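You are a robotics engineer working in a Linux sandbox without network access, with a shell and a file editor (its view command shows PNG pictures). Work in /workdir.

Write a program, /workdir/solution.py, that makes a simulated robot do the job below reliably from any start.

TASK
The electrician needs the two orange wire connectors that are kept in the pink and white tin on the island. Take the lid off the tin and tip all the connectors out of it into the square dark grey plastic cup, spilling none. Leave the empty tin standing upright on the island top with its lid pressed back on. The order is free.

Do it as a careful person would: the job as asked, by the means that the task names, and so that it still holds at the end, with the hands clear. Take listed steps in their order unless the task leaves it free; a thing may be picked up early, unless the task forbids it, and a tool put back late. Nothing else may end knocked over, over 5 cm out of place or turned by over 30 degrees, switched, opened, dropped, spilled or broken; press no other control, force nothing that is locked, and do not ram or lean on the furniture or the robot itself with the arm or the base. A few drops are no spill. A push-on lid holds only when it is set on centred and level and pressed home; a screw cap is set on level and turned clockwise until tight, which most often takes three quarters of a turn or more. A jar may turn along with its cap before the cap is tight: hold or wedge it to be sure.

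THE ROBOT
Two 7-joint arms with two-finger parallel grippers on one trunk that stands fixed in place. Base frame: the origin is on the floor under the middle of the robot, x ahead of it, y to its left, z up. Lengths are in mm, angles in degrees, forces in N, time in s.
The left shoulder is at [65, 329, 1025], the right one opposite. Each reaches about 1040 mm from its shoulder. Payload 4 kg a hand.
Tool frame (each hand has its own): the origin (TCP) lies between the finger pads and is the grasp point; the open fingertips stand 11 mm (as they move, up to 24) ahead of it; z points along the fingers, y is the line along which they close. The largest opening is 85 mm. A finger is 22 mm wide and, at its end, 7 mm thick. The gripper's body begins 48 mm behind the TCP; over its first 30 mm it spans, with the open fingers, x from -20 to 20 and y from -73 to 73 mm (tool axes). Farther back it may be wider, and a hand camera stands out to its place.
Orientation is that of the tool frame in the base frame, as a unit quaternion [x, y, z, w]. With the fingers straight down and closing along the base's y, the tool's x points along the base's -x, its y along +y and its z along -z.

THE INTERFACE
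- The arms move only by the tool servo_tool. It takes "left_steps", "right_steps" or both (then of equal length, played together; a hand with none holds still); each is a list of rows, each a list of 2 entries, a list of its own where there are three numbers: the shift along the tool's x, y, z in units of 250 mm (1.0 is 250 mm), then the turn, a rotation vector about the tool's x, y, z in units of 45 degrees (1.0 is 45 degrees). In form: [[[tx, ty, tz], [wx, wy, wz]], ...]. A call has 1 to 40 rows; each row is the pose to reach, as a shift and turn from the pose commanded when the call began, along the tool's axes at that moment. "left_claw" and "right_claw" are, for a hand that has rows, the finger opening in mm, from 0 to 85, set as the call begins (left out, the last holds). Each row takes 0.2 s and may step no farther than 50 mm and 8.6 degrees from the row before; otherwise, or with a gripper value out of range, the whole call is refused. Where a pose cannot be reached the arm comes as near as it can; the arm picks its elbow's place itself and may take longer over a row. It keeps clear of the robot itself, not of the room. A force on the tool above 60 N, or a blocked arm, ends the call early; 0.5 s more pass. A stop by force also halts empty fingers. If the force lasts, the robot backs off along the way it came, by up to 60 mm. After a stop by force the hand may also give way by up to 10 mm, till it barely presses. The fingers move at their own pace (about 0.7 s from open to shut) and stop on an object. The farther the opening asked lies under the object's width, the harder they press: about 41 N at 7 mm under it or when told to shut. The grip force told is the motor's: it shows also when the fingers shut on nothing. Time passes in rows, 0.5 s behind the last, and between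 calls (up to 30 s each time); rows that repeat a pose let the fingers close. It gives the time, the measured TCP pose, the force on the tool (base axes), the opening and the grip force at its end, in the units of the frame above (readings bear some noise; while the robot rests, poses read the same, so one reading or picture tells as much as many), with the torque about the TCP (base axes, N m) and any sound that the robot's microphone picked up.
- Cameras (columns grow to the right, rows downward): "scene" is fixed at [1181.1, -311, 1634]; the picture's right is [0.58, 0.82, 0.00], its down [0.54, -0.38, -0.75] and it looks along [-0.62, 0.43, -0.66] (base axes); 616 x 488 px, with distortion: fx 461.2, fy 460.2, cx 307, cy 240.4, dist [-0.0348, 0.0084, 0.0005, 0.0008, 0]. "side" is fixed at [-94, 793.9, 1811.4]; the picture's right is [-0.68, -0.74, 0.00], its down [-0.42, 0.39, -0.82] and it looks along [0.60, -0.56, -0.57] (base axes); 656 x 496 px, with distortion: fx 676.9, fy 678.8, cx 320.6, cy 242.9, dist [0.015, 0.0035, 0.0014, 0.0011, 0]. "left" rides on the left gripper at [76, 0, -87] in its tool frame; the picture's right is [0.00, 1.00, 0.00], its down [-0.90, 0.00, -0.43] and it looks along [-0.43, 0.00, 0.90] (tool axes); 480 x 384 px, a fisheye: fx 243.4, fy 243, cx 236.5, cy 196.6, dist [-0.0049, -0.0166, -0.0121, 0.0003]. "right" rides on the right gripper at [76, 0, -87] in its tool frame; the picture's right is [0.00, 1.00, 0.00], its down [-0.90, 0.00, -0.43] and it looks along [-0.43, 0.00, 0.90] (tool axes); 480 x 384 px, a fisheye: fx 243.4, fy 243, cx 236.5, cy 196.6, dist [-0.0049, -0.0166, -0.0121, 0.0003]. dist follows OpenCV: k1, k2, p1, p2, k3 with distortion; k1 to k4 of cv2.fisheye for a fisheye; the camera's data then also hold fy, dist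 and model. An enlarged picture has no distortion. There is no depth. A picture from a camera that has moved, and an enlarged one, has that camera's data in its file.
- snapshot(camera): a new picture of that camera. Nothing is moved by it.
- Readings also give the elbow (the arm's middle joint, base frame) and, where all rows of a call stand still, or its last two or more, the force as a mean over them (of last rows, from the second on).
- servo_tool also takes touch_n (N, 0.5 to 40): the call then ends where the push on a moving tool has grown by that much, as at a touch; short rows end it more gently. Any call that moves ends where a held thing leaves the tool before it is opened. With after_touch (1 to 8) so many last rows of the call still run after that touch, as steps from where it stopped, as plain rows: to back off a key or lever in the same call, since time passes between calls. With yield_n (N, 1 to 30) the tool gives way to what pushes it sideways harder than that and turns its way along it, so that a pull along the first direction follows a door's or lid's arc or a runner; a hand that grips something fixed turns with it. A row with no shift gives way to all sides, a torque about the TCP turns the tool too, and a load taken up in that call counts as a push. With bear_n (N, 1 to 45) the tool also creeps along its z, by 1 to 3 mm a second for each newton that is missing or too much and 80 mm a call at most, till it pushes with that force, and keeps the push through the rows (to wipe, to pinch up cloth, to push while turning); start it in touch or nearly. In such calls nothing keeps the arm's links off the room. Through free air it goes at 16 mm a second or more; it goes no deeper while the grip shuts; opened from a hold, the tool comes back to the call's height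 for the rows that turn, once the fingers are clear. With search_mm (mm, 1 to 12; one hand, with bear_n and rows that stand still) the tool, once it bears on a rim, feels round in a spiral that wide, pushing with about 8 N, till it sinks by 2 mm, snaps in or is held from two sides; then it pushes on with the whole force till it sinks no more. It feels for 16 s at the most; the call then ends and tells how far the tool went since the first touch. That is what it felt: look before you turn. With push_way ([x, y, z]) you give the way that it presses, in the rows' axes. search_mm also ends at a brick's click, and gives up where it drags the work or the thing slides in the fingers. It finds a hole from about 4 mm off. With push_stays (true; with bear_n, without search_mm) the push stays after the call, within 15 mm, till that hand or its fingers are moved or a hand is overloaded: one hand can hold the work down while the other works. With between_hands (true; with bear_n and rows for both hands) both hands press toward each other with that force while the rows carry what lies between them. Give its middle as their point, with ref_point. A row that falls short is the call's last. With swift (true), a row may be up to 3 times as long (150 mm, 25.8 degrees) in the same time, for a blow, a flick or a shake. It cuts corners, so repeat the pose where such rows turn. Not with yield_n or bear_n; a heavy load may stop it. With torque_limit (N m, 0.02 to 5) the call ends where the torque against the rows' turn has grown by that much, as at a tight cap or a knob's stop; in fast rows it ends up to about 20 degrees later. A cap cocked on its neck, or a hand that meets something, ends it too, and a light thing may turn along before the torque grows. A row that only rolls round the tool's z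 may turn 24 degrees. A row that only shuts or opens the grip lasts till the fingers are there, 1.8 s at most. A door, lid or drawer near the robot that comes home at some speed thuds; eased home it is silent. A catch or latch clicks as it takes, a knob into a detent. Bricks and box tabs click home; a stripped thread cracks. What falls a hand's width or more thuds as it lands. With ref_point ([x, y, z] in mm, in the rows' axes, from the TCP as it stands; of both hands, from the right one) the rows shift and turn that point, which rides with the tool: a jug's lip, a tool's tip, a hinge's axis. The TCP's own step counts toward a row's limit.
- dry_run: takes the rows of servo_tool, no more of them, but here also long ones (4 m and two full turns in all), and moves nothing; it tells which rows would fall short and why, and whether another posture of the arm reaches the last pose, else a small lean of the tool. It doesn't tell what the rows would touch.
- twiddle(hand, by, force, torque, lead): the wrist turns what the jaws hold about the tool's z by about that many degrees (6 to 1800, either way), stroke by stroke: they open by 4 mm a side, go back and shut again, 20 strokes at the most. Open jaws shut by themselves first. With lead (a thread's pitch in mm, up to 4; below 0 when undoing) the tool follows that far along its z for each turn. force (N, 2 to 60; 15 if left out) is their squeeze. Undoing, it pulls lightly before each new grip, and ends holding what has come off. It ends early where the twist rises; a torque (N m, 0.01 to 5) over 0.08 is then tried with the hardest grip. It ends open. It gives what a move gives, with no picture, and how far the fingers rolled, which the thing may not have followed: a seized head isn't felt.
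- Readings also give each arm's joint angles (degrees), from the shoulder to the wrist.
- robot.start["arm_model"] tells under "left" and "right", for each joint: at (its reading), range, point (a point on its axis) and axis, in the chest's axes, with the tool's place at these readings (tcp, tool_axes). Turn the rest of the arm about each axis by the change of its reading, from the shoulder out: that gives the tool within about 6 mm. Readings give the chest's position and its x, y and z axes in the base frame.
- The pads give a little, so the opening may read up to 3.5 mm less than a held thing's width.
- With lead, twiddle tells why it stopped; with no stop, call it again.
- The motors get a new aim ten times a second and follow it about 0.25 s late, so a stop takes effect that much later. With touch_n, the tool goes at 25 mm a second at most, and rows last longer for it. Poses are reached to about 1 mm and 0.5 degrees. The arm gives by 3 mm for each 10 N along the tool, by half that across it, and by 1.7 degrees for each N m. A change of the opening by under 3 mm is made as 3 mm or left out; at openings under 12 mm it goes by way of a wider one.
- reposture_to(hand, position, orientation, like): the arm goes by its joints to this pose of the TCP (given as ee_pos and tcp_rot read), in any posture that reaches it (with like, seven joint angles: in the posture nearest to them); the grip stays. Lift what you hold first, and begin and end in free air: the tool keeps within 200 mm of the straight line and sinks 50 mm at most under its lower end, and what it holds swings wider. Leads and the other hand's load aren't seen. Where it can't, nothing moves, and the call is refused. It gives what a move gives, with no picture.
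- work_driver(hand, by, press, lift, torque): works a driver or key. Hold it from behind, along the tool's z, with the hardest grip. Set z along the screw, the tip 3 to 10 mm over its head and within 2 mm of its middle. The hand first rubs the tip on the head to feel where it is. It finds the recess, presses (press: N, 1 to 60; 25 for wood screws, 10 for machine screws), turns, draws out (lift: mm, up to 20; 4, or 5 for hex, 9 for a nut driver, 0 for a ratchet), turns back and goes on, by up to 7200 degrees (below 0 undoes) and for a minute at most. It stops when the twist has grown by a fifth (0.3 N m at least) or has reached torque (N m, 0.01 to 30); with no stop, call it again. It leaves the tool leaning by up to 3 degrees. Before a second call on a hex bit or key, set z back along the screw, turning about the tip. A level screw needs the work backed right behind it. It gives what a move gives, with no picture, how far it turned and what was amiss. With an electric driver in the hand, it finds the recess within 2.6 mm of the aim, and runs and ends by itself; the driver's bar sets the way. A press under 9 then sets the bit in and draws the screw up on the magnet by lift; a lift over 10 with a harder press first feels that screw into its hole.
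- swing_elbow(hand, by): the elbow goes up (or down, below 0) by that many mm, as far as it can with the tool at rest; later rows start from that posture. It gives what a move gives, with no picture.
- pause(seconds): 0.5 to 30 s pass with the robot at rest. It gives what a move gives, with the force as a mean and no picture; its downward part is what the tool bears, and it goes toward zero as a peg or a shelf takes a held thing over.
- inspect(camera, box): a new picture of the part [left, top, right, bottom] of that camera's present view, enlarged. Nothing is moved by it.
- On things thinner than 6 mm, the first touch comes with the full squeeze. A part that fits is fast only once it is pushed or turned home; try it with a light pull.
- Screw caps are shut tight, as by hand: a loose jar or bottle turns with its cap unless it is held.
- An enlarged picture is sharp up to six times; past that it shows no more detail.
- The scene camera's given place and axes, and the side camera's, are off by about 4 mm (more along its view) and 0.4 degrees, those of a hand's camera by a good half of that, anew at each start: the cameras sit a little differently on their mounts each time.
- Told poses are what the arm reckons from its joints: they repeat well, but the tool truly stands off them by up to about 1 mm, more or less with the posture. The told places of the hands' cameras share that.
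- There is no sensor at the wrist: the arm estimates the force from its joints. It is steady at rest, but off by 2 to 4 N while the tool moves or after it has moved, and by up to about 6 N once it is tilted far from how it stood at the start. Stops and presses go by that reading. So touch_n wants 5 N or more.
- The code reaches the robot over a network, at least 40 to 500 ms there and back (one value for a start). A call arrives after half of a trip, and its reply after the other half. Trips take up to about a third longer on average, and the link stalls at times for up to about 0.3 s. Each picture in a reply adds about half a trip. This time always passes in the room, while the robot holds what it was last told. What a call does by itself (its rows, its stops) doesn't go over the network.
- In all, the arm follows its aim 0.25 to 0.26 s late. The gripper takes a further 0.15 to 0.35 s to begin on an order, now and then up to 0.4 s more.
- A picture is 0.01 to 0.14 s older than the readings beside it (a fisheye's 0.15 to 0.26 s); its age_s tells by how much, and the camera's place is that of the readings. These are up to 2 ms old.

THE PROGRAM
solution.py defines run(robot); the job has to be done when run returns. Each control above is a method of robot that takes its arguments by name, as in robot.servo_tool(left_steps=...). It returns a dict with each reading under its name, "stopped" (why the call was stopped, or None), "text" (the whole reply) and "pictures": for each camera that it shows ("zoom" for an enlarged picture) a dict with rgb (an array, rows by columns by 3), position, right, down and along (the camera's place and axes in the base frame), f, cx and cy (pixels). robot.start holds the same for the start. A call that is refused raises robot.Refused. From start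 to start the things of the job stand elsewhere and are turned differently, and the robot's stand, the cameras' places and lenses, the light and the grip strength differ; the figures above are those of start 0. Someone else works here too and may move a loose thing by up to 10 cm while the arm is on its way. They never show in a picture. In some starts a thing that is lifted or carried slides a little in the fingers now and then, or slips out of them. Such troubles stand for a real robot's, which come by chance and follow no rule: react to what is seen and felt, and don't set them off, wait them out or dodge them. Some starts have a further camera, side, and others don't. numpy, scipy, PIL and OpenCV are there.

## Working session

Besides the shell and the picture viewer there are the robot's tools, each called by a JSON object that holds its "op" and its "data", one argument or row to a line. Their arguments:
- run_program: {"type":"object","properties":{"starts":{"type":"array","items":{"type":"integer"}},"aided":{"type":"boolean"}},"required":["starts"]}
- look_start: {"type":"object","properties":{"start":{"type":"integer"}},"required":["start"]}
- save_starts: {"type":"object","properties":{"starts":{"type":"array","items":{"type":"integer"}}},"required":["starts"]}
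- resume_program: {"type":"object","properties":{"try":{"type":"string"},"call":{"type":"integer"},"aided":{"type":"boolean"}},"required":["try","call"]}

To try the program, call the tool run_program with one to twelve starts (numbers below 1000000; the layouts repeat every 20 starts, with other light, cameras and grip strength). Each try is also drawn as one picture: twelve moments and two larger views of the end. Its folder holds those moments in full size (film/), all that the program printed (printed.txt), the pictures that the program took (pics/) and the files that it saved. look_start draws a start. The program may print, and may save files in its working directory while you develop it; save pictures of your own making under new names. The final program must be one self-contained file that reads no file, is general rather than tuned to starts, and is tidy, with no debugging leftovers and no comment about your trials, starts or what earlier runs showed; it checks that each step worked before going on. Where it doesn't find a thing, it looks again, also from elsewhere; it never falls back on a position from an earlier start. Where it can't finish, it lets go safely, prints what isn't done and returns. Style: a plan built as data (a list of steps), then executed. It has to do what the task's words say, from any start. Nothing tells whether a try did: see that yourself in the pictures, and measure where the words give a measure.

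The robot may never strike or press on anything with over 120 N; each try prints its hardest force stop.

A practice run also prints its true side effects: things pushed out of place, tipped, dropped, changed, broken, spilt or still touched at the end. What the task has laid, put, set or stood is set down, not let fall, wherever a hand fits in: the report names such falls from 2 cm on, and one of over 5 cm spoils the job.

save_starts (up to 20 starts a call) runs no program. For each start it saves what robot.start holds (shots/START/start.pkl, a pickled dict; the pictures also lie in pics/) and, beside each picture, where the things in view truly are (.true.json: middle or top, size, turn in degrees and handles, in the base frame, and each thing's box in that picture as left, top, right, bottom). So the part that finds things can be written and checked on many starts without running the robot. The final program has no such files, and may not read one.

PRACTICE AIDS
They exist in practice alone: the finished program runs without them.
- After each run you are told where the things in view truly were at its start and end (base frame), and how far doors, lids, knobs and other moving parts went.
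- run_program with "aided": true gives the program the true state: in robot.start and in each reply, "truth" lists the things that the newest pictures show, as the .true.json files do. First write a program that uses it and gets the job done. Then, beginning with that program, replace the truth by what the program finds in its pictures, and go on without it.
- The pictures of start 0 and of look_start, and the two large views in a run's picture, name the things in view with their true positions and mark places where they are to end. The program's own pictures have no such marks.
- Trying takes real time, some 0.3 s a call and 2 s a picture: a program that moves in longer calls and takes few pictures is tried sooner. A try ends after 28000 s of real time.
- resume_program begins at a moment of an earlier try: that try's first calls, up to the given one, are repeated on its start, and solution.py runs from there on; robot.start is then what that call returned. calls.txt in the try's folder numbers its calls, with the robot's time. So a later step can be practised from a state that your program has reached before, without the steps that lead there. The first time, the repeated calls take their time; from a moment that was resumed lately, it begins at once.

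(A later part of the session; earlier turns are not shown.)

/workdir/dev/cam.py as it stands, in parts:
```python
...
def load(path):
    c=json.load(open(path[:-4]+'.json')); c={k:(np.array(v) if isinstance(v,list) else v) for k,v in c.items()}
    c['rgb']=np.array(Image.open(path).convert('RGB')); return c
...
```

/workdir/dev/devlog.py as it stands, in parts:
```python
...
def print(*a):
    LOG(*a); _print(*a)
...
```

{"op": "run_program", "data": {
  "starts": [318,420,421,422,423,424,425,426,427,428,429]
}}

```text
start 318: the program ran to its end; ended at 405 s after 193 calls; force stops 0; side effects: none; picture: runs/037_start318/film.png
truly, at the start (base frame, mm): tea tin middle [580.0, 160.0, 946.0], turned 90.0 degrees; parts cup middle [864.0, 71.0, 932.0], turned 112.0 degrees; island top top [1000.0, -50.0, 890.0], turned 90.0 degrees; lid middle [580.0, 160.0, 997.0], turned 90.0 degrees; fitting list middle [575.0, -145.0, 893.0], its own corners [[662.0, 8.0, 893.0], [448.0, -22.0, 893.0], [487.0, -298.0, 893.0], [701.0, -268.0, 893.0]], 100% lying open; clipboard middle [577.0, -163.0, 896.0], turned -172.0 degrees
truly, at the end (base frame, mm): tea tin middle [585.0, 158.0, 946.0], turned 180.0 degrees; parts cup middle [864.0, 71.0, 932.0], turned 112.0 degrees; wire connector middle [907.0, 57.0, 900.0], turned 7.0 degrees; wire connector middle [873.0, 74.0, 900.0], turned 73.0 degrees; island top top [1000.0, -50.0, 890.0], turned 90.0 degrees; lid middle [585.0, 158.0, 997.0], turned 90.0 degrees; glue bottle middle [688.0, 378.0, 982.0], turned 55.0 degrees; first clipboard clip middle [597.0, -304.0, 908.0], turned to -0.0 degrees (shut 0.0, open 30.0); clipboard middle [577.0, -163.0, 896.0], turned -172.0 degrees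; fitting list middle [575.0, -145.0, 893.0], its own corners [[662.0, 8.0, 893.0], [448.0, -22.0, 893.0], [487.0, -298.0, 893.0], [701.0, -268.0, 893.0]], 100% lying open; tape measure middle [793.0, 389.0, 929.0], turned 80.0 degrees; island pan unit upper drawer middle [648.0, 223.0, 775.0], slid to 0.0 (shut 0.0, open 454.0)
truly, parts that move: first clipboard clip turns from 0 (shut) to 30 (open) degrees: -0 at the start, -0 to -0 on the way, -0 at the end; red tape measure hook slides from 0 (shut) to 75 (open) mm: -0 at the start, -0 to -0 on the way, -0 at the end; island pan unit upper drawer slides from 0 (shut) to 454 (open) mm: 0 at the start, 0 to 0 on the way, 0 at the end; yellow tape measure hook slides from 0 (shut) to 75 (open) mm: -0 at the start, -0 to -0 on the way, -0 at the end; island pan unit centre drawer slides from 0 (shut) to 454 (open) mm: 0 at the start, 0 to 0 on the way, 0 at the end; island linen unit upper drawer slides from 0 (shut) to 454 (open) mm: 0 at the start, 0 to 0 on the way, 0 at the end
Could not tip the connectors into the cup: stopped in row 9 (left hand): the held thing left the tool; the commanded pose is now the measured one
Could not tip the connectors into the cup: stopped in row 29 (left hand): the held thing left the tool; the commanded pose is now the measured one
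Done: the connectors are in the cup and the empty tin stands shut.

start 420: the program ran to its end; ended at 251 s after 141 calls; force stops 0; side effects: none; picture: runs/037_start420/film.png
truly, at the start (base frame, mm): tea tin middle [581.0, 210.0, 946.0], turned 90.0 degrees; parts cup middle [719.0, 301.0, 932.0], turned 9.0 degrees; island top top [1000.0, 0.0, 890.0], turned 90.0 degrees; lid middle [581.0, 210.0, 997.0], turned 90.0 degrees; fitting list middle [575.0, -95.0, 893.0], its own corners [[662.0, 58.0, 893.0], [448.0, 28.0, 893.0], [487.0, -248.0, 893.0], [701.0, -218.0, 893.0]], 100% lying open; clipboard middle [577.0, -113.0, 896.0], turned -172.0 degrees
truly, at the end (base frame, mm): tea tin middle [584.0, 209.0, 946.0], turned 90.0 degrees; parts cup middle [719.0, 301.0, 932.0], turned 9.0 degrees; wire connector middle [723.0, 297.0, 900.0], turned 167.0 degrees; wire connector middle [757.0, 279.0, 900.0], turned 179.0 degrees; island top top [1000.0, 0.0, 890.0], turned 90.0 degrees; lid middle [584.0, 209.0, 997.0], turned 90.0 degrees; glue bottle middle [688.0, 427.0, 982.0], turned 55.0 degrees; first clipboard clip middle [597.0, -254.0, 908.0], turned to -0.0 degrees (shut 0.0, open 30.0); clipboard middle [577.0, -113.0, 896.0], turned -172.0 degrees; fitting list middle [575.0, -95.0, 893.0], its own corners [[662.0, 58.0, 893.0], [448.0, 28.0, 893.0], [487.0, -248.0, 893.0], [701.0, -218.0, 893.0]], 100% lying open; tape measure middle [793.0, 439.0, 929.0], turned 80.0 degrees; island pan unit upper drawer middle [648.0, 272.0, 775.0], slid to 0.0 (shut 0.0, open 454.0)
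truly, parts that move: first clipboard clip turns from 0 (shut) to 30 (open) degrees: -0 at the start, -0 to -0 on the way, -0 at the end; island pan unit upper drawer slides from 0 (shut) to 454 (open) mm: 0 at the start, 0 to 0 on the way, 0 at the end; yellow tape measure hook slides from 0 (shut) to 75 (open) mm: -0 at the start, -0 to -0 on the way, -0 at the end; island pan unit centre drawer slides from 0 (shut) to 454 (open) mm: 0 at the start, 0 to 0 on the way, 0 at the end; island linen unit upper drawer slides from 0 (shut) to 454 (open) mm: 0 at the start, 0 to 0 on the way, 0 at the end; red tape measure hook slides from 0 (shut) to 75 (open) mm: -0 at the start, -0 to -0 on the way, -0 at the end
Done: the connectors are in the cup and the empty tin stands shut.

start 421: the program ran to its end; ended at 371 s after 180 calls; force stops 0; side effects: none; picture: runs/037_start421/film.png
truly, at the start (base frame, mm): tea tin middle [630.0, 202.0, 946.0], turned 90.0 degrees; parts cup middle [814.0, 169.0, 932.0], turned 46.0 degrees; island top top [1000.0, -50.0, 890.0], turned 90.0 degrees; lid middle [630.0, 202.0, 997.0], turned 90.0 degrees; fitting list middle [575.0, -145.0, 893.0], its own corners [[662.0, 8.0, 893.0], [448.0, -22.0, 893.0], [487.0, -298.0, 893.0], [701.0, -268.0, 893.0]], 100% lying open; clipboard middle [577.0, -163.0, 896.0], turned -172.0 degrees
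truly, at the end (base frame, mm): tea tin middle [631.0, 202.0, 946.0], turned 91.0 degrees; parts cup middle [814.0, 169.0, 932.0], turned 46.0 degrees; wire connector middle [857.0, 177.0, 900.0], turned -124.0 degrees; wire connector middle [819.0, 166.0, 900.0], turned 36.0 degrees; island top top [1000.0, -50.0, 890.0], turned 90.0 degrees; lid middle [631.0, 202.0, 997.0], turned 91.0 degrees; glue bottle middle [688.0, 377.0, 982.0], turned 55.0 degrees; first clipboard clip middle [597.0, -304.0, 908.0], turned to -0.0 degrees (shut 0.0, open 30.0); clipboard middle [577.0, -163.0, 896.0], turned -172.0 degrees; tape measure middle [793.0, 389.0, 929.0], turned 80.0 degrees; fitting list middle [575.0, -145.0, 893.0], its own corners [[662.0, 8.0, 893.0], [448.0, -22.0, 893.0], [487.0, -298.0, 893.0], [701.0, -268.0, 893.0]], 100% lying open; red tape measure hook middle [797.0, 410.0, 901.0], slid to -0.0 (shut 0.0, open 75.0); island pan unit upper drawer middle [648.0, 222.0, 775.0], slid to 0.0 (shut 0.0, open 454.0)
truly, parts that move: first clipboard clip turns from 0 (shut) to 30 (open) degrees: -0 at the start, -0 to -0 on the way, -0 at the end; red tape measure hook slides from 0 (shut) to 75 (open) mm: -0 at the start, -0 to -0 on the way, -0 at the end; island pan unit upper drawer slides from 0 (shut) to 454 (open) mm: 0 at the start, 0 to 0 on the way, 0 at the end; yellow tape measure hook slides from 0 (shut) to 75 (open) mm: -0 at the start, -0 to -0 on the way, -0 at the end; island pan unit centre drawer slides from 0 (shut) to 454 (open) mm: 0 at the start, 0 to 0 on the way, 0 at the end; island linen unit upper drawer slides from 0 (shut) to 454 (open) mm: 0 at the start, 0 to 0 on the way, 0 at the end
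Could not set the lid on the empty tin: stopped in row 5 (left hand): the held thing left the tool; the commanded pose is now the measured one
Done: the connectors are in the cup and the empty tin stands shut.

start 422: the program ran to its end; ended at 254 s after 143 calls; force stops 0; side effects: none; picture: runs/037_start422/film.png
truly, at the start (base frame, mm): tea tin middle [572.0, 160.0, 946.0], turned 90.0 degrees; parts cup middle [804.0, 39.0, 932.0], turned 48.0 degrees; island top top [1000.0, -50.0, 890.0], turned 90.0 degrees; lid middle [572.0, 160.0, 997.0], turned 90.0 degrees; fitting list middle [575.0, -145.0, 893.0], its own corners [[662.0, 8.0, 893.0], [448.0, -22.0, 893.0], [487.0, -298.0, 893.0], [701.0, -268.0, 893.0]], 100% lying open; clipboard middle [577.0, -163.0, 896.0], turned -172.0 degrees
truly, at the end (base frame, mm): tea tin middle [575.0, 157.0, 946.0], turned 89.0 degrees; parts cup middle [804.0, 40.0, 932.0], turned 48.0 degrees; island top top [1000.0, -50.0, 890.0], turned 90.0 degrees; lid middle [575.0, 157.0, 997.0], turned 89.0 degrees; glue bottle middle [688.0, 378.0, 982.0], turned 55.0 degrees; first clipboard clip middle [597.0, -304.0, 908.0], turned to -0.0 degrees (shut 0.0, open 30.0); clipboard middle [577.0, -163.0, 896.0], turned -172.0 degrees; fitting list middle [575.0, -145.0, 893.0], its own corners [[662.0, 8.0, 893.0], [448.0, -22.0, 893.0], [487.0, -298.0, 893.0], [701.0, -268.0, 893.0]], 100% lying open; tape measure middle [793.0, 389.0, 929.0], turned 80.0 degrees; island pan unit upper drawer middle [648.0, 223.0, 775.0], slid to 0.0 (shut 0.0, open 454.0)
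truly, parts that move: first clipboard clip turns from 0 (shut) to 30 (open) degrees: -0 at the start, -0 to -0 on the way, -0 at the end; red tape measure hook slides from 0 (shut) to 75 (open) mm: -0 at the start, -0 to -0 on the way, -0 at the end; island pan unit upper drawer slides from 0 (shut) to 454 (open) mm: 0 at the start, 0 to 0 on the way, 0 at the end; island pan unit centre drawer slides from 0 (shut) to 454 (open) mm: 0 at the start, 0 to 0 on the way, 0 at the end; island linen unit upper drawer slides from 0 (shut) to 454 (open) mm: 0 at the start, 0 to 0 on the way, 0 at the end; yellow tape measure hook slides from 0 (shut) to 75 (open) mm: -0 at the start, -0 to -0 on the way, -0 at the end
Done: the connectors are in the cup and the empty tin stands shut.

start 423: the program ran to its end; ended at 349 s after 203 calls; force stops 0; side effects: none; picture: runs/037_start423/film.png
truly, at the start (base frame, mm): tea tin middle [630.0, 282.0, 946.0], turned 90.0 degrees; parts cup middle [905.0, 295.0, 932.0], turned 12.0 degrees; island top top [1000.0, -50.0, 890.0], turned 90.0 degrees; lid middle [630.0, 282.0, 997.0], turned 90.0 degrees; fitting list middle [575.0, -145.0, 893.0], its own corners [[662.0, 8.0, 893.0], [448.0, -22.0, 893.0], [487.0, -298.0, 893.0], [701.0, -268.0, 893.0]], 100% lying open; clipboard middle [577.0, -163.0, 896.0], turned -172.0 degrees
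truly, at the end (base frame, mm): tea tin middle [636.0, 280.0, 946.0], turned 90.0 degrees; parts cup middle [905.0, 295.0, 932.0], turned 12.0 degrees; wire connector middle [900.0, 299.0, 900.0], turned 87.0 degrees; island top top [1000.0, -50.0, 890.0], turned 90.0 degrees; lid middle [636.0, 280.0, 997.0], turned 89.0 degrees; glue bottle middle [688.0, 377.0, 982.0], turned 55.0 degrees; tape measure middle [793.0, 389.0, 929.0], turned 80.0 degrees; first clipboard clip middle [597.0, -304.0, 908.0], turned to -0.0 degrees (shut 0.0, open 30.0); clipboard middle [577.0, -163.0, 896.0], turned -172.0 degrees; fitting list middle [575.0, -145.0, 893.0], its own corners [[662.0, 8.0, 893.0], [448.0, -22.0, 893.0], [487.0, -298.0, 893.0], [701.0, -268.0, 893.0]], 100% lying open; red tape measure hook middle [797.0, 410.0, 901.0], slid to -0.0 (shut 0.0, open 75.0); island pan unit upper drawer middle [648.0, 222.0, 775.0], slid to 0.0 (shut 0.0, open 454.0)
truly, parts that move: first clipboard clip turns from 0 (shut) to 30 (open) degrees: -0 at the start, -0 to -0 on the way, -0 at the end; red tape measure hook slides from 0 (shut) to 75 (open) mm: -0 at the start, -0 to -0 on the way, -0 at the end; island pan unit upper drawer slides from 0 (shut) to 454 (open) mm: 0 at the start, 0 to 0 on the way, 0 at the end; island pan unit centre drawer slides from 0 (shut) to 454 (open) mm: 0 at the start, 0 to 0 on the way, 0 at the end; island linen unit upper drawer slides from 0 (shut) to 454 (open) mm: 0 at the start, 0 to 0 on the way, 0 at the end
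Could not set the lid on the empty tin: stopped in row 6 (left hand): the held thing left the tool; the commanded pose is now the measured one
Could not set the lid on the empty tin: stopped in row 11 (left hand): the held thing left the tool; the commanded pose is now the measured one
Done: the connectors are in the cup and the empty tin stands shut.

start 424: the program ran to its end; ended at 273 s after 137 calls; force stops 0; side effects: none; picture: runs/037_start424/film.png
truly, at the start (base frame, mm): tea tin middle [554.0, 160.0, 946.0], turned 90.0 degrees; parts cup middle [816.0, 142.0, 932.0], turned 107.0 degrees; island top top [1000.0, -50.0, 890.0], turned 90.0 degrees; lid middle [554.0, 160.0, 997.0], turned 90.0 degrees; fitting list middle [575.0, -145.0, 893.0], its own corners [[662.0, 8.0, 893.0], [448.0, -22.0, 893.0], [487.0, -298.0, 893.0], [701.0, -268.0, 893.0]], 100% lying open; clipboard middle [577.0, -163.0, 896.0], turned -172.0 degrees
truly, at the end (base frame, mm): tea tin middle [557.0, 159.0, 946.0], turned 90.0 degrees; parts cup middle [816.0, 142.0, 932.0], turned 107.0 degrees; wire connector middle [829.0, 146.0, 900.0], turned -176.0 degrees; island top top [1000.0, -50.0, 890.0], turned 90.0 degrees; lid middle [557.0, 159.0, 997.0], turned 89.0 degrees; glue bottle middle [688.0, 377.0, 982.0], turned 55.0 degrees; first clipboard clip middle [597.0, -304.0, 908.0], turned to -0.0 degrees (shut 0.0, open 30.0); clipboard middle [577.0, -163.0, 896.0], turned -172.0 degrees; fitting list middle [575.0, -145.0, 893.0], its own corners [[662.0, 8.0, 893.0], [448.0, -22.0, 893.0], [487.0, -298.0, 893.0], [701.0, -268.0, 893.0]], 100% lying open; tape measure middle [793.0, 389.0, 929.0], turned 80.0 degrees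; island pan unit upper drawer middle [648.0, 222.0, 775.0], slid to 0.0 (shut 0.0, open 454.0)
truly, parts that move: first clipboard clip turns from 0 (shut) to 30 (open) degrees: -0 at the start, -0 to -0 on the way, -0 at the end; island pan unit upper drawer slides from 0 (shut) to 454 (open) mm: 0 at the start, 0 to 0 on the way, 0 at the end; island pan unit centre drawer slides from 0 (shut) to 454 (open) mm: 0 at the start, 0 to 0 on the way, 0 at the end; island linen unit upper drawer slides from 0 (shut) to 454 (open) mm: 0 at the start, 0 to 0 on the way, 0 at the end; yellow tape measure hook slides from 0 (shut) to 75 (open) mm: -0 at the start, -0 to -0 on the way, -0 at the end; red tape measure hook slides from 0 (shut) to 75 (open) mm: -0 at the start, -0 to -0 on the way, -0 at the end
Done: the connectors are in the cup and the empty tin stands shut.

start 425: the program ran to its end; ended at 240 s after 139 calls; force stops 0; side effects: none; picture: runs/037_start425/film.png
truly, at the start (base frame, mm): tea tin middle [630.0, 302.0, 946.0], turned 90.0 degrees; parts cup middle [780.0, 180.0, 932.0], turned -141.0 degrees; island top top [1000.0, 0.0, 890.0], turned 90.0 degrees; fitting list middle [575.0, -95.0, 893.0], its own corners [[662.0, 58.0, 893.0], [448.0, 28.0, 893.0], [487.0, -248.0, 893.0], [701.0, -218.0, 893.0]], 100% lying open; clipboard middle [577.0, -113.0, 896.0], turned -172.0 degrees; lid middle [630.0, 302.0, 997.0], turned 90.0 degrees
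truly, at the end (base frame, mm): tea tin middle [633.0, 301.0, 946.0], turned 90.0 degrees; parts cup middle [780.0, 180.0, 932.0], turned -141.0 degrees; island top top [1000.0, 0.0, 890.0], turned 90.0 degrees; lid middle [633.0, 301.0, 997.0], turned 89.0 degrees; glue bottle middle [688.0, 427.0, 982.0], turned 55.0 degrees; first clipboard clip middle [597.0, -254.0, 908.0], turned to -0.0 degrees (shut 0.0, open 30.0); tape measure middle [793.0, 439.0, 929.0], turned 80.0 degrees; clipboard middle [577.0, -113.0, 896.0], turned -172.0 degrees; red tape measure hook middle [797.0, 460.0, 901.0], slid to -0.0 (shut 0.0, open 75.0); fitting list middle [575.0, -95.0, 893.0], its own corners [[662.0, 58.0, 893.0], [448.0, 28.0, 893.0], [487.0, -248.0, 893.0], [701.0, -218.0, 893.0]], 100% lying open; island pan unit upper drawer middle [648.0, 272.0, 775.0], slid to 0.0 (shut 0.0, open 454.0)
truly, parts that move: first clipboard clip turns from 0 (shut) to 30 (open) degrees: -0 at the start, -0 to -0 on the way, -0 at the end; red tape measure hook slides from 0 (shut) to 75 (open) mm: -0 at the start, -0 to -0 on the way, -0 at the end; island pan unit upper drawer slides from 0 (shut) to 454 (open) mm: 0 at the start, 0 to 0 on the way, 0 at the end; island pan unit centre drawer slides from 0 (shut) to 454 (open) mm: 0 at the start, 0 to 0 on the way, 0 at the end; island linen unit upper drawer slides from 0 (shut) to 454 (open) mm: 0 at the start, 0 to 0 on the way, 0 at the end; yellow tape measure hook slides from 0 (shut) to 75 (open) mm: -0 at the start, -0 to -0 on the way, -0 at the end
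Done: the connectors are in the cup and the empty tin stands shut.

start 426: the program ran to its end; ended at 256 s after 142 calls; force stops 0; side effects: none; picture: runs/037_start426/film.png
truly, at the start (base frame, mm): tea tin middle [630.0, 277.0, 946.0], turned 90.0 degrees; parts cup middle [881.0, 105.0, 932.0], turned 22.0 degrees; island top top [1000.0, -50.0, 890.0], turned 90.0 degrees; lid middle [630.0, 277.0, 997.0], turned 90.0 degrees; fitting list middle [575.0, -145.0, 893.0], its own corners [[662.0, 8.0, 893.0], [448.0, -22.0, 893.0], [487.0, -298.0, 893.0], [701.0, -268.0, 893.0]], 100% lying open; clipboard middle [577.0, -163.0, 896.0], turned -172.0 degrees; first clipboard clip middle [597.0, -304.0, 908.0], turned to -0.0 degrees (shut 0.0, open 30.0)
truly, at the end (base frame, mm): tea tin middle [633.0, 274.0, 946.0], turned 90.0 degrees; parts cup middle [881.0, 106.0, 932.0], turned 22.0 degrees; island top top [1000.0, -50.0, 890.0], turned 90.0 degrees; lid middle [633.0, 274.0, 997.0], turned 90.0 degrees; glue bottle middle [688.0, 378.0, 982.0], turned 55.0 degrees; first clipboard clip middle [597.0, -304.0, 908.0], turned to -0.0 degrees (shut 0.0, open 30.0); tape measure middle [793.0, 389.0, 929.0], turned 80.0 degrees; clipboard middle [577.0, -163.0, 896.0], turned -172.0 degrees; fitting list middle [575.0, -145.0, 893.0], its own corners [[662.0, 8.0, 893.0], [448.0, -22.0, 893.0], [487.0, -298.0, 893.0], [701.0, -268.0, 893.0]], 100% lying open; red tape measure hook middle [797.0, 410.0, 901.0], slid to -0.0 (shut 0.0, open 75.0); island pan unit upper drawer middle [648.0, 223.0, 775.0], slid to 0.0 (shut 0.0, open 454.0)
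truly, parts that move: first clipboard clip turns from 0 (shut) to 30 (open) degrees: -0 at the start, -0 to -0 on the way, -0 at the end; red tape measure hook slides from 0 (shut) to 75 (open) mm: -0 at the start, -0 to -0 on the way, -0 at the end; island pan unit upper drawer slides from 0 (shut) to 454 (open) mm: 0 at the start, 0 to 0 on the way, 0 at the end; island pan unit centre drawer slides from 0 (shut) to 454 (open) mm: 0 at the start, 0 to 0 on the way, 0 at the end; island linen unit upper drawer slides from 0 (shut) to 454 (open) mm: 0 at the start, 0 to 0 on the way, 0 at the end; yellow tape measure hook slides from 0 (shut) to 75 (open) mm: -0 at the start, -0 to -0 on the way, -0 at the end
Done: the connectors are in the cup and the empty tin stands shut.

start 427: the program ran to its end; ended at 246 s after 140 calls; force stops 0; side effects: none; picture: runs/037_start427/film.png
truly, at the start (base frame, mm): tea tin middle [573.0, -277.0, 946.0], turned 45.0 degrees; parts cup middle [723.0, -514.0, 932.0], turned -8.0 degrees; island top top [742.0, -743.0, 890.0], turned 45.0 degrees; fitting list middle [375.0, -509.0, 893.0], its own corners [[545.0, -463.0, 893.0], [372.0, -333.0, 893.0], [204.0, -555.0, 893.0], [377.0, -685.0, 893.0]], 100% lying open; clipboard middle [364.0, -523.0, 896.0], turned 143.0 degrees; lid middle [573.0, -277.0, 997.0], turned 45.0 degrees; first clipboard clip middle [278.0, -637.0, 908.0], turned to -0.0 degrees (shut 0.0, open 30.0)
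truly, at the end (base frame, mm): tea tin middle [576.0, -278.0, 946.0], turned 44.0 degrees; parts cup middle [723.0, -514.0, 932.0], turned -8.0 degrees; wire connector middle [752.0, -488.0, 900.0], turned -117.0 degrees; island top top [742.0, -743.0, 890.0], turned 45.0 degrees; lid middle [576.0, -278.0, 997.0], turned 44.0 degrees; glue bottle middle [824.0, -220.0, 982.0], turned 10.0 degrees; fitting list middle [375.0, -509.0, 893.0], its own corners [[545.0, -463.0, 893.0], [372.0, -333.0, 893.0], [204.0, -555.0, 893.0], [377.0, -685.0, 893.0]], 100% lying open; clipboard middle [364.0, -523.0, 896.0], turned 143.0 degrees; island pan unit upper drawer middle [686.0, -301.0, 775.0], slid to 0.0 (shut 0.0, open 454.0)
truly, parts that move: first clipboard clip turns from 0 (shut) to 30 (open) degrees: -0 at the start, -0 to -0 on the way, -0 at the end; red tape measure hook slides from 0 (shut) to 75 (open) mm: -0 at the start, -0 to -0 on the way, -0 at the end; island pan unit upper drawer slides from 0 (shut) to 454 (open) mm: 0 at the start, 0 to 0 on the way, 0 at the end; island pan unit centre drawer slides from 0 (shut) to 454 (open) mm: 0 at the start, 0 to 0 on the way, 0 at the end; yellow tape measure hook slides from 0 (shut) to 75 (open) mm: -0 at the start, -0 to -0 on the way, -0 at the end
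Done: the connectors are in the cup and the empty tin stands shut.

start 428: the program ran to its end; ended at 259 s after 139 calls; force stops 0; side effects: none; picture: runs/037_start428/film.png
truly, at the start (base frame, mm): tea tin middle [579.0, 210.0, 946.0], turned 90.0 degrees; parts cup middle [742.0, 154.0, 932.0], turned -112.0 degrees; island top top [1000.0, 0.0, 890.0], turned 90.0 degrees; lid middle [579.0, 210.0, 997.0], turned 90.0 degrees; fitting list middle [575.0, -95.0, 893.0], its own corners [[662.0, 58.0, 893.0], [448.0, 28.0, 893.0], [487.0, -248.0, 893.0], [701.0, -218.0, 893.0]], 100% lying open; clipboard middle [577.0, -113.0, 896.0], turned -172.0 degrees; first clipboard clip middle [597.0, -254.0, 908.0], turned to -0.0 degrees (shut 0.0, open 30.0)
truly, at the end (base frame, mm): tea tin middle [581.0, 210.0, 946.0], turned 90.0 degrees; parts cup middle [742.0, 154.0, 932.0], turned -112.0 degrees; wire connector middle [741.0, 197.0, 907.0], turned 148.0 degrees; island top top [1000.0, 0.0, 890.0], turned 90.0 degrees; lid middle [581.0, 210.0, 997.0], turned 90.0 degrees; glue bottle middle [688.0, 428.0, 982.0], turned 55.0 degrees; first clipboard clip middle [597.0, -254.0, 908.0], turned to -0.0 degrees (shut 0.0, open 30.0); clipboard middle [577.0, -113.0, 896.0], turned -172.0 degrees; fitting list middle [575.0, -95.0, 893.0], its own corners [[662.0, 58.0, 893.0], [448.0, 28.0, 893.0], [487.0, -248.0, 893.0], [701.0, -218.0, 893.0]], 100% lying open; tape measure middle [793.0, 439.0, 929.0], turned 80.0 degrees; island pan unit upper drawer middle [648.0, 273.0, 775.0], slid to 0.0 (shut 0.0, open 454.0)
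truly, parts that move: first clipboard clip turns from 0 (shut) to 30 (open) degrees: -0 at the start, -0 to -0 on the way, -0 at the end; red tape measure hook slides from 0 (shut) to 75 (open) mm: -0 at the start, -0 to -0 on the way, -0 at the end; island pan unit upper drawer slides from 0 (shut) to 454 (open) mm: 0 at the start, 0 to 0 on the way, 0 at the end; yellow tape measure hook slides from 0 (shut) to 75 (open) mm: -0 at the start, -0 to -0 on the way, -0 at the end; island pan unit centre drawer slides from 0 (shut) to 454 (open) mm: 0 at the start, 0 to 0 on the way, 0 at the end; island linen unit upper drawer slides from 0 (shut) to 454 (open) mm: 0 at the start, 0 to 0 on the way, 0 at the end
Done: the connectors are in the cup and the empty tin stands shut.

start 429: the program ran to its end; ended at 294 s after 144 calls; force stops 0; side effects: none; picture: runs/037_start429/film.png
truly, at the start (base frame, mm): tea tin middle [593.0, 160.0, 946.0], turned 90.0 degrees; parts cup middle [840.0, 34.0, 932.0], turned -19.0 degrees; island top top [1000.0, -50.0, 890.0], turned 90.0 degrees; lid middle [593.0, 160.0, 997.0], turned 90.0 degrees; fitting list middle [575.0, -145.0, 893.0], its own corners [[662.0, 8.0, 893.0], [448.0, -22.0, 893.0], [487.0, -298.0, 893.0], [701.0, -268.0, 893.0]], 100% lying open; clipboard middle [577.0, -163.0, 896.0], turned -172.0 degrees; first clipboard clip middle [597.0, -304.0, 908.0], turned to -0.0 degrees (shut 0.0, open 30.0)
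truly, at the end (base frame, mm): tea tin middle [598.0, 159.0, 946.0], turned 89.0 degrees; parts cup middle [840.0, 34.0, 932.0], turned -19.0 degrees; island top top [1000.0, -50.0, 890.0], turned 90.0 degrees; lid middle [598.0, 159.0, 997.0], turned 89.0 degrees; glue bottle middle [688.0, 377.0, 982.0], turned 55.0 degrees; first clipboard clip middle [597.0, -304.0, 908.0], turned to -0.0 degrees (shut 0.0, open 30.0); clipboard middle [577.0, -163.0, 896.0], turned -172.0 degrees; fitting list middle [575.0, -145.0, 893.0], its own corners [[662.0, 8.0, 893.0], [448.0, -22.0, 893.0], [487.0, -298.0, 893.0], [701.0, -268.0, 893.0]], 100% lying open; tape measure middle [793.0, 389.0, 929.0], turned 80.0 degrees; island pan unit upper drawer middle [648.0, 222.0, 775.0], slid to 0.0 (shut 0.0, open 454.0)
truly, parts that move: first clipboard clip turns from 0 (shut) to 30 (open) degrees: -0 at the start, -0 to -0 on the way, -0 at the end; red tape measure hook slides from 0 (shut) to 75 (open) mm: -0 at the start, -0 to -0 on the way, -0 at the end; island pan unit upper drawer slides from 0 (shut) to 454 (open) mm: 0 at the start, 0 to 0 on the way, 0 at the end; yellow tape measure hook slides from 0 (shut) to 75 (open) mm: -0 at the start, -0 to -0 on the way, -0 at the end; island pan unit centre drawer slides from 0 (shut) to 454 (open) mm: 0 at the start, 0 to 0 on the way, 0 at the end; island linen unit upper drawer slides from 0 (shut) to 454 (open) mm: 0 at the start, 0 to 0 on the way, 0 at the end
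Done: the connectors are in the cup and the empty tin stands shut.
```

```bash
cd /workdir && md5sum solution.py && ls runs | grep 037 && ls runs/037_start422 runs/037_start422/pics | head -120 && cat dev/montage.py && cat dev/cupviews.py
```

```text
1ab6197cb492dff0be9b18a00b8d2c2d  solution.py
037_start318
037_start420
037_start421
037_start422
037_start423
037_start424
037_start425
037_start426
037_start427
037_start428
037_start429
runs/037_start422:
calls.txt
film
film.png
pics
printed.txt
solution.py

runs/037_start422/pics:
000_left.json
000_left.png
000_right.json
000_right.png
000_scene.json
000_scene.png
000_side.json
000_side.png
008_left.json
008_left.png
009_zoom.json
009_zoom.png
014_left.json
014_left.png
016_left.json
016_left.png
018_left.json
018_left.png
023_left.json
023_left.png
026_left.json
026_left.png
028_left.json
028_left.png
032_left.json
032_left.png
034_left.json
034_left.png
036_left.json
036_left.png
041_left.json
041_left.png
042_zoom.json
042_zoom.png
050_left.json
050_left.png
051_zoom.json
051_zoom.png
054_left.json
054_left.png
055_zoom.json
055_zoom.png
057_left.json
057_left.png
058_zoom.json
058_zoom.png
061_left.json
061_left.png
062_zoom.json
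062_zoom.png
070_left.json
070_left.png
088_left.json
088_left.png
090_left.json
090_left.png
093_left.json
093_left.png
095_left.json
095_left.png
100_left.json
100_left.png
102_left.json
102_left.png
105_left.json
105_left.png
106_left.json
106_left.png
111_left.json
111_left.png
112_left.json
112_left.png
115_left.json
115_left.png
125_left.json
125_left.png
126_left.json
126_left.png
130_left.json
130_left.png
135_left.json
135_left.png
136_zoom.json
136_zoom.png
138_left.json
138_left.png
139_zoom.json
139_zoom.png
143_left.json
143_left.png
146_left.json
146_left.png
149_left.json
149_left.png
150_left.json
150_left.png
155_left.json
155_left.png
158_left.json
158_left.png
159_zoom.json
159_zoom.png
170_left.json
170_left.png
171_zoom.json
171_zoom.png
import sys
from PIL import Image, ImageDraw
def montage(files, out, cols=3, w=None, labels=None):
    ims=[Image.open(f).convert('RGB') if isinstance(f,str) else Image.fromarray(f) for f in files]
    W=w or max(i.width for i in ims)
    ims=[i.resize((W,int(i.height*W/i.width)),Image.LANCZOS) if w else i for i in ims]
    H=max(i.height for i in ims)
    rows=(len(ims)+cols-1)//cols
    M=Image.new('RGB',(W*cols,H*rows))
    for k,i in enumerate(ims):
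        M.paste(i,((k%cols)*W,(k//cols)*H))
        t=labels[k] if labels else (files[k] if isinstance(files[k],str) else str(k))
        ImageDraw.Draw(M).text(((k%cols)*W+4,(k//cols)*H+4),str(t)[-50:],fill=(255,255,0))
    M.save(out)
if __name__=='__main__':
    montage(sys.argv[4:],sys.argv[1],int(sys.argv[2]),int(sys.argv[3]) or None)
"""For each try: the last hand picture with orange in a dark surround low in the picture, brightened and enlarged."""
import glob, json, os, sys, numpy as np, cv2
from PIL import Image
sys.path.insert(0, 'dev')
from montage import montage
ims, labels = [], []
for d in sys.argv[2:]:
    fs = sorted(glob.glob(f'{d}/pics/*_left.png') + glob.glob(f'{d}/pics/*_right.png'))
    for f in fs[::-1]:
        rgb = np.array(Image.open(f).convert('RGB'))
        h = cv2.cvtColor(rgb, cv2.COLOR_RGB2HSV)
        dark = cv2.blur((h[..., 2] < 70).astype(np.float32), (41, 41))
        m = ((h[..., 0] < 16) & (h[..., 0] > 2) & (h[..., 1] > 170) & (h[..., 2] > 40) & (dark > 0.7))
        m[:, :180] = m[:, 300:] = False
        m[:250] = m[335:] = False
        if m.sum() > 25:
            break
    crop = rgb[215:365, 162:312]
    crop = (255 * (crop / 255.) ** 0.55).astype(np.uint8)
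    ims.append(cv2.resize(crop, (300, 300), interpolation=cv2.INTER_CUBIC)); labels.append(d[-3:] + ' ' + os.path.basename(f))
montage(ims, sys.argv[1], 5, None, labels)
```

```bash
cd /workdir && cat runs/037_start422/printed.txt | tail -30; echo; tail -60 runs/037_start422/calls.txt | cut -c1-150; grep -n "def " src/5_job.py | head -80
```

```text
Done: the connectors are in the cup and the empty tin stands shut.

84 148.3 s snapshot
85 148.5 s snapshot
86 156.8 s servo_tool
87 158.4 s servo_tool
88 163.1 s servo_tool
89 163.2 s snapshot
90 163.4 s snapshot
91 169.8 s servo_tool
92 170.0 s snapshot
93 171.3 s servo_tool
94 177.3 s servo_tool
95 179.4 s servo_tool
96 182.8 s servo_tool
97 184.6 s swing_elbow
98 188.4 s servo_tool
99 189.4 s swing_elbow
100 189.5 s snapshot
101 190.1 s snapshot
102 191.2 s swing_elbow
103 194.2 s servo_tool
104 195.2 s swing_elbow
105 195.3 s snapshot
106 196.9 s swing_elbow
107 203.4 s servo_tool
108 205.2 s swing_elbow
109 205.3 s snapshot
110 205.6 s inspect
111 207.3 s servo_tool
112 207.5 s snapshot
113 207.7 s inspect
114 209.1 s servo_tool
115 211.7 s servo_tool
116 213.7 s servo_tool
117 213.9 s snapshot
118 216.8 s servo_tool
119 216.9 s snapshot
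120 220.7 s servo_tool
121 221.7 s servo_tool
122 221.9 s snapshot
123 222.1 s snapshot
124 224.2 s servo_tool
125 229.0 s servo_tool
126 230.9 s servo_tool
127 231.1 s snapshot
128 233.2 s servo_tool
129 235.4 s servo_tool
130 235.7 s snapshot
131 236.0 s inspect
132 238.7 s servo_tool
133 239.8 s servo_tool
134 242.3 s servo_tool
135 244.0 s servo_tool
136 245.6 s servo_tool
137 247.2 s servo_tool
138 248.7 s servo_tool
139 249.9 s servo_tool
140 251.2 s servo_tool
141 251.3 s snapshot
142 251.6 s inspect
143 253.7 s servo_tool
9:    def __init__(self, robot):
26:    def things(self, *without):
30:    def cost(self, hand, track, *without, load=(), floor=ISLAND_TOP):
37:    def best_posture(self, hand, pose, way_out=(), without=(), floor=ISLAND_TOP):
49:    def travel(self, hand, pose, q):
79:    def rise(self, hand):
86:    def park(self, hand, toward):
98:    def carry(self, poses, **pace):
102:    def open_hand(self, height):
111:    def look_down(self, point, short, dips=(70, 56, 42)):
126:    def find(self, shapes, guess):
140:    def check_place(self, shape, expected, tolerance, least=None):
147:    def check_grip(self):
154:    def likely_places(self):
161:    def spot_tin(self):
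174:    def glimpses(self):
182:    def survey(self):
207:    def take_stock(self):
223:    def lid_on_rim(self):
226:    def lift_fallen_lid(self):
241:    def tin_in_place(self):
246:    def fetch_tin(self):
272:    def lid_beside_tin(self):
275:    def touch_lid(self):
289:    def slide_lid_clear(self):
305:    def turn_lid_over(self):
328:    def steady_tin(self):
357:    def grip_lid(self, lid, azimuth, dip=90.0):
377:    def pull_lid(self):
387:    def lid_places(self):
391:    def lay_lid_down(self):
413:    def release_tin(self):
424:    def pour_path(self, tin, grip, pour):
430:    def pour_cost(self, path, grip, q):
440:    def best_pour(self, tin, grip, q, limit=np.inf):
456:    def choose_grip(self):
473:    def take_tin(self):
487:    def grip_tin(self, tin, tool):
497:    def set_down(self, tool):
504:    def empty_tin(self):
523:    def stand_tin(self):
534:    def check_cup(self):
546:    def take_lid(self):
575:    def set_lid_on(self):
598:    def press_lid(self):
630:    def holding(self):
633:    def put_back(self):
641:    def lower_in_place(self):
646:    def clear_worker(self):
652:    def clear_helper(self):
```

```bash
cd /workdir && sed -n 104,152p src/5_job.py && sed -n 497,700p src/5_job.py; cat runs/037_start422/pics/125_left.json
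```

```text
        rig, hand = self.rig, self.worker
        rig.jaws(hand, OPEN)
        self.carried = None
        rig.move(hand, [rig.pose(hand).raised(height)], step=8)

    # ------------------------------------------------------------------ looking

    def look_down(self, point, short, dips=(70, 56, 42)):
        """Put the worker's camera at `point`, or up to `short` nearer to the shoulder."""
        azimuth = azimuth_of(point - self.rig.arms[self.worker].shoulder)
        options = []
        for back, dip, lift in product((0, short / 2, short), dips, (0, 50)):
            pose = eye_over(point - back * heading(azimuth) + lift * UP, azimuth, dip)
            cost, q = self.best_posture(self.worker, pose)
            options.append((cost + (dips[0] - dip) / 15 + back / 30 + lift / 25, pose, q))
            if options[-1][0] < 0.7:
                break
        _, pose, q = min(options, key=cost_of)
        if q is not None:
            self.travel(self.worker, pose, q)
        return q is not None

    def find(self, shapes, guess):
        """A sighting from straight above of one of `shapes`, sought at `guess` and then round it."""
        shifts = [distance * heading(azimuth) for distance, step in ((0, 360), (150, 72), (310, 40))
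                  for azimuth in range(0, 360, step)]
        for place in [standing(*guess.p[:2], guess.yaw).shifted(shift) for shift in shifts]:
            for _ in range(3):
                sighting = self.look_down(place.p + LOOK_HEIGHT * UP, 90) and self.eyes.locate(shapes, place, 140)
                if not sighting:
                    break
                if flat_distance(upright(sighting).p, place.p) < 30:
                    return sighting
                place = upright(sighting)
        raise Trouble(f"no {' or '.join(shape.name for shape in shapes)} was found")

    def check_place(self, shape, expected, tolerance, least=None):
        """Measure a thing from where the worker is; it must still stand about where expected."""
        sighting = self.eyes.locate([shape], expected, max(40, tolerance), least)
        if not sighting or max(upright(sighting, expected.yaw).gap_to(expected)) > tolerance:
            raise Trouble(f"the {shape.name} is not where it was")
        return upright(sighting, expected.yaw)

    def check_grip(self):
        """Measure how the carried thing sits in the worker's hand."""
        grip = self.rig.holds(self.worker, self.carried.width) and self.eyes.in_hand(self.carried, self.grip)
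        if not grip:
            raise Trouble(f"the {self.carried.name} has slipped")
        self.grip = grip
    def set_down(self, tool):
        """Lower the tin till it touches the island, with the tool about at that pose, and let go."""
        if not self.rig.feel(self.worker, tool.raised(-20), step=4):
            raise Trouble("the tin did not meet the island")
        self.settled = True
        self.open_hand(100)

    def empty_tin(self):
        """Tip the tin over the cup. Part way, before anything slides, the camera sees into both."""
        carrying, tipping = self.pour_path(self.tin, self.grip.inverse, self.pour)
        self.carry(carrying[1:2], step=15)
        self.check_grip()
        if self.grip.inverse.p[2] > TIN_HEIGHT - 30:
            raise Trouble("the tin has slid too far down in the fingers")
        self.carry(carrying[2:] + tipping[1:7], step=25, turn=6)
        self.check_grip()
        for _ in range(2):
            self.check_place(CUP, self.cup, 13, least=0.42)
            self.carry(tipping[7:], step=15, turn=3)
            self.rig.stay(self.worker, 5)
            self.carry(tipping[-2:5:-1], step=25, turn=6)
            self.check_grip()
            self.poured = orange_share(self.eyes.picture(), OPEN_TIN, self.rig.pose(self.worker) @ self.grip) < 0.01
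            if self.poured:
                return

    def stand_tin(self):
        """Right the tin, however far it is tipped, and set it down where it stood."""
        now = self.rig.pose(self.worker) @ self.grip
        carrying, tipping = self.pour_path(self.tin, self.grip.inverse, self.pour)
        if flat_distance(now.p, self.tin.p) > 25:
            way_back = [pose for pose in tipping[::-1] if pose.R[2, 2] > now.R[2, 2] + 0.02]
            self.carry(way_back + (carrying[2:0:-1] if way_back else carrying[1:2]), step=25, turn=6)
            self.grip = self.eyes.in_hand(OPEN_TIN, self.grip) or self.grip
            self.carry([self.tin.raised(CUP_HEIGHT + 10)], step=20)
        self.set_down(self.tin @ self.grip.inverse)

    def check_cup(self):
        self.cup = upright(self.find([CUP], self.cup))
        filled = orange_share(self.eyes.picture(), CUP, self.cup) > 0.003
        if not (filled or self.poured):
            raise Trouble("the connectors are still in the tin")
        if not (filled and self.poured):
            self.doubts.add("the tin may not be empty" if filled else "no connector can be seen in the cup")
        self.poured = True
        self.tin = upright(self.find([OPEN_TIN], self.tin))

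    # ------------------------------------------------------------------ putting the lid back

    def take_lid(self):
        """Pick the lid up and bring it to where the camera sees the tin past it."""
        rig, hand, arm = self.rig, self.worker, self.rig.arms[self.worker]
        options = []
        for azimuth in self.lid.yaw + 90 * np.arange(4):
            grip = lid_grip(self.lid, azimuth)
            seat = standing(*self.tin.p[:2], nearest_face(self.tin, azimuth)).raised(LID_SEAT)
            onto = [pose @ lid_grip(ORIGIN, 0) for pose in hooking_lid(seat, arm.shoulder)]
            sight = eye_over(self.tin.p + SIGHT_HEIGHT * UP, seat.yaw)
            cost, q = self.best_posture(hand, grip, [grip.raised(150)], ["lid"], floor=0)
            for rise in (0, 70) if q is not None else ():
                way = [grip.raised(150 + rise), sight.raised(rise)]
                track = arm.follow(subdivide([grip.raised(150), *way, sight, *onto], 30, 8), q)
                carrying = self.cost(hand, track, "tin", "lid", load=LID_BALLS)
                options.append((cost + carrying + rise / 25, azimuth, way, q))
        azimuth, way, q = cheapest(options, "there is no way to take the lid to the tin")
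        self.lid = standing(*self.lid.p[:2], azimuth)
        self.travel(hand, lid_grip(self.lid, azimuth).raised(150), q)
        self.lid = self.check_place(LID, self.lid, 25)
        rig.move(hand, [lid_grip(self.lid, self.lid.yaw).raised(55)], step=30)
        self.lid = self.check_place(LID, self.lid, 8)
        self.grip_lid(self.lid, azimuth)
        self.carried, felt = LID, self.grip
        self.check_grip()
        self.eyes.offset[2] += self.grip.p[2] - felt.p[2]  # the lid's height is known while it lies on the island
        rig.move(hand, way[:1], step=15)
        self.check_grip()
        rig.move(hand, way[1:], step=25)

    def set_lid_on(self):
        """Measure the tin past the held lid, ease the lid over the rim and let go once it is seen to sit."""
        rig, hand = self.rig, self.worker
        self.tin = standing(*self.tin.p[:2], nearest_face(self.tin, (rig.pose(hand) @ self.grip).yaw))
        for _ in range(5):
            rig.move(hand, [eye_over(self.tin.p + SIGHT_HEIGHT * UP, self.tin.yaw)], step=25)
            self.check_grip()
            expected, self.tin = self.tin, self.check_place(OPEN_TIN, self.tin, 120)
            if max(self.tin.gap_to(expected)) > 15:
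                continue
            seat = self.tin.raised(LID_SEAT)
            way = [pose @ self.grip.inverse for pose in hooking_lid(seat, rig.arms[hand].shoulder)]
            rig.move(hand, [way[0].raised(14), way[0]], step=20, turn=4)
            touched = rig.feel(hand, *way[1:], force=8, step=2) or rig.feel(hand, way[-1].raised(-16), step=2)
            self.check_grip()
            lid = rig.pose(hand) @ self.grip
            if touched and lid.p[2] < seat.p[2] + 6 and not lid.leans:
                self.open_hand(55)
                self.lid, self.covered = None, True
                return
            rig.move(hand, [rig.pose(hand).raised(45)], step=8)
        raise Trouble("the lid did not go down round the tin's rim")

    def press_lid(self):
        """Press on the middle of the lid with the shut fingertips till it has snapped home."""
        rig, hand = self.rig, self.worker
        options = []
        for azimuth in self.tin.yaw + 90 * np.arange(4):
            top = lid_grip(self.tin.raised(LID_SEAT), azimuth)
            options.append((*self.best_posture(hand, top.raised(25), [top.raised(55)], ["tin"]), top))
        q, top = cheapest(options, "the tin is out of reach")
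        if flat_distance(rig.pose(hand).p, top.p) > 12 or rig.pose(hand).p[2] > top.p[2] + 80:
            self.travel(hand, top.raised(55), q)
        self.tin = self.check_place(SHUT_TIN, self.tin, 15)
        rig.jaws(hand, 0)
        top = Pose(self.tin.p + (SHUT_TIN.height + SHUT_FINGERTIP) * UP, hand_axes(rig.pose(hand).yaw, 90))
        rig.move(hand, [top.raised(20)], step=20)
        if not rig.feel(hand, top.raised(-8)):
            raise Trouble("the fingertips did not meet the lid")
        self.askew = rig.pose(hand).p[2] > top.p[2] + 5
        if self.askew:
            raise Trouble("the lid sits askew")
        for force in (15, 30, 42):
            if force <= 30 or rig.last_heard("pop", "snap") != "snap":
                rig.stay(hand, 5, bear_n=force)
        rig.glide(hand, [top.raised(15)], step=5)
        rig.move(hand, [top.raised(30)], step=10, **{f"{hand}_claw": OPEN})
        self.askew = rig.last_heard("pop", "snap") != "snap"
        if self.askew:
            raise Trouble("the lid did not snap home")
        self.tin = self.check_place(SHUT_TIN, self.tin, 15)
        self.pressed = True

    # ------------------------------------------------------------------ letting go

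    def holding(self):
        return self.carried is not None and self.rig.holds(self.worker, self.carried.width)

    def put_back(self):
        if self.carried is LID and not self.holding():
            self.tumbled = True
        elif self.carried is LID:
            self.lay_lid_down()
        elif self.holding() and self.pour:
            self.stand_tin()

    def lower_in_place(self):
        if self.holding():
            here = self.rig.pose(self.worker)
            self.rig.feel(self.worker, here.raised(ISLAND_TOP + 10 - here.p[2]), step=4)

    def clear_worker(self):
        low = ISLAND_TOP + TIN_HEIGHT + 45 - self.rig.pose(self.worker).p[2]
        if low > 0 or self.rig.opening(self.worker) < OPEN - 2:
            self.open_hand(max(low, 0.0))
        self.rise(self.worker)

    def clear_helper(self):
        if self.rig.pose(self.helper).p[2] < ISLAND_TOP + TIN_HEIGHT:
            self.release_tin()


{"position": [803.6, 39.1, 1209.1], "right": [-0.3732, -0.9277, 0.0033], "down": [-0.918, 0.3688, -0.1457], "along": [0.1339, -0.0574, -0.9893], "f": 243.4, "cx": 236.5, "cy": 196.6, "fy": 243.0, "dist": [-0.0049, -0.0166, -0.0121, 0.0003], "model": "fisheye", "age_s": 0.221}
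```

{"op": "save_starts", "data": {
  "starts": [422,423,424,425,426,427,428,429]
}}

```text
shots/422: start.pkl, pics/000_scene.true.json, pics/000_right.true.json, pics/000_left.true.json, pics/000_side.true.json
shots/423: start.pkl, pics/000_scene.true.json, pics/000_right.true.json, pics/000_left.true.json, pics/000_side.true.json
shots/424: start.pkl, pics/000_scene.true.json, pics/000_right.true.json, pics/000_left.true.json, pics/000_side.true.json
shots/425: start.pkl, pics/000_scene.true.json, pics/000_right.true.json, pics/000_left.true.json, pics/000_side.true.json
shots/426: start.pkl, pics/000_scene.true.json, pics/000_right.true.json, pics/000_left.true.json, pics/000_side.true.json
shots/427: start.pkl, pics/000_scene.true.json, pics/000_right.true.json, pics/000_left.true.json, pics/000_side.true.json
shots/428: start.pkl, pics/000_scene.true.json, pics/000_right.true.json, pics/000_left.true.json, pics/000_side.true.json
shots/429: start.pkl, pics/000_scene.true.json, pics/000_right.true.json, pics/000_left.true.json, pics/000_side.true.json
```

```bash
cd /workdir && python -c "
import json
d=json.load(open('shots/422/pics/000_scene.true.json'))
print(type(d)); 
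for t in (d if isinstance(d,list) else d.get('things',d)): print(str(t)[:200])
"
```

```text
<class 'dict'>
{'name': 'tea tin', 'centre': [572.0, 160.0, 946.0], 'size': [74.0, 74.0, 113.0], 'yaw': 90.0, 'tilt': 0, 'foot_top_z': [890.0, 1003.0], 'box': [345, 215, 390, 265]}
{'name': 'parts cup', 'centre': [804.0, 39.0, 932.0], 'size': [105.0, 100.0, 85.0], 'yaw': 48.0, 'tilt': 0, 'foot_top_z': [890.0, 975.0], 'box': [312, 286, 391, 370]}
{'name': 'island top', 'top': [1000.0, -50.0, 890.0], 'size': [2200.0, 920.0], 'yaw': 90.0}
{'name': 'lid', 'centre': [572.0, 160.0, 997.0], 'size': [82.0, 82.0, 18.0], 'yaw': 90.0, 'tilt': 0, 'foot_top_z': [988.0, 1006.0], 'box': [346, 199, 391, 230]}
{'name': 'fitting list', 'centre': [575.0, -145.0, 893.0], 'corners': [[448.0, -22.0, 893.0], [487.0, -298.0, 893.0], [701.0, -268.0, 893.0], [662.0, 8.0, 893.0]], 'top_z': 894.0, 'own_corners': [[662
{'name': 'clipboard', 'centre': [577.0, -163.0, 896.0], 'size': [230.0, 320.0, 12.0], 'yaw': -172.0, 'tilt': 0, 'foot_top_z': [890.0, 902.0], 'box': [133, 230, 313, 349]}
```

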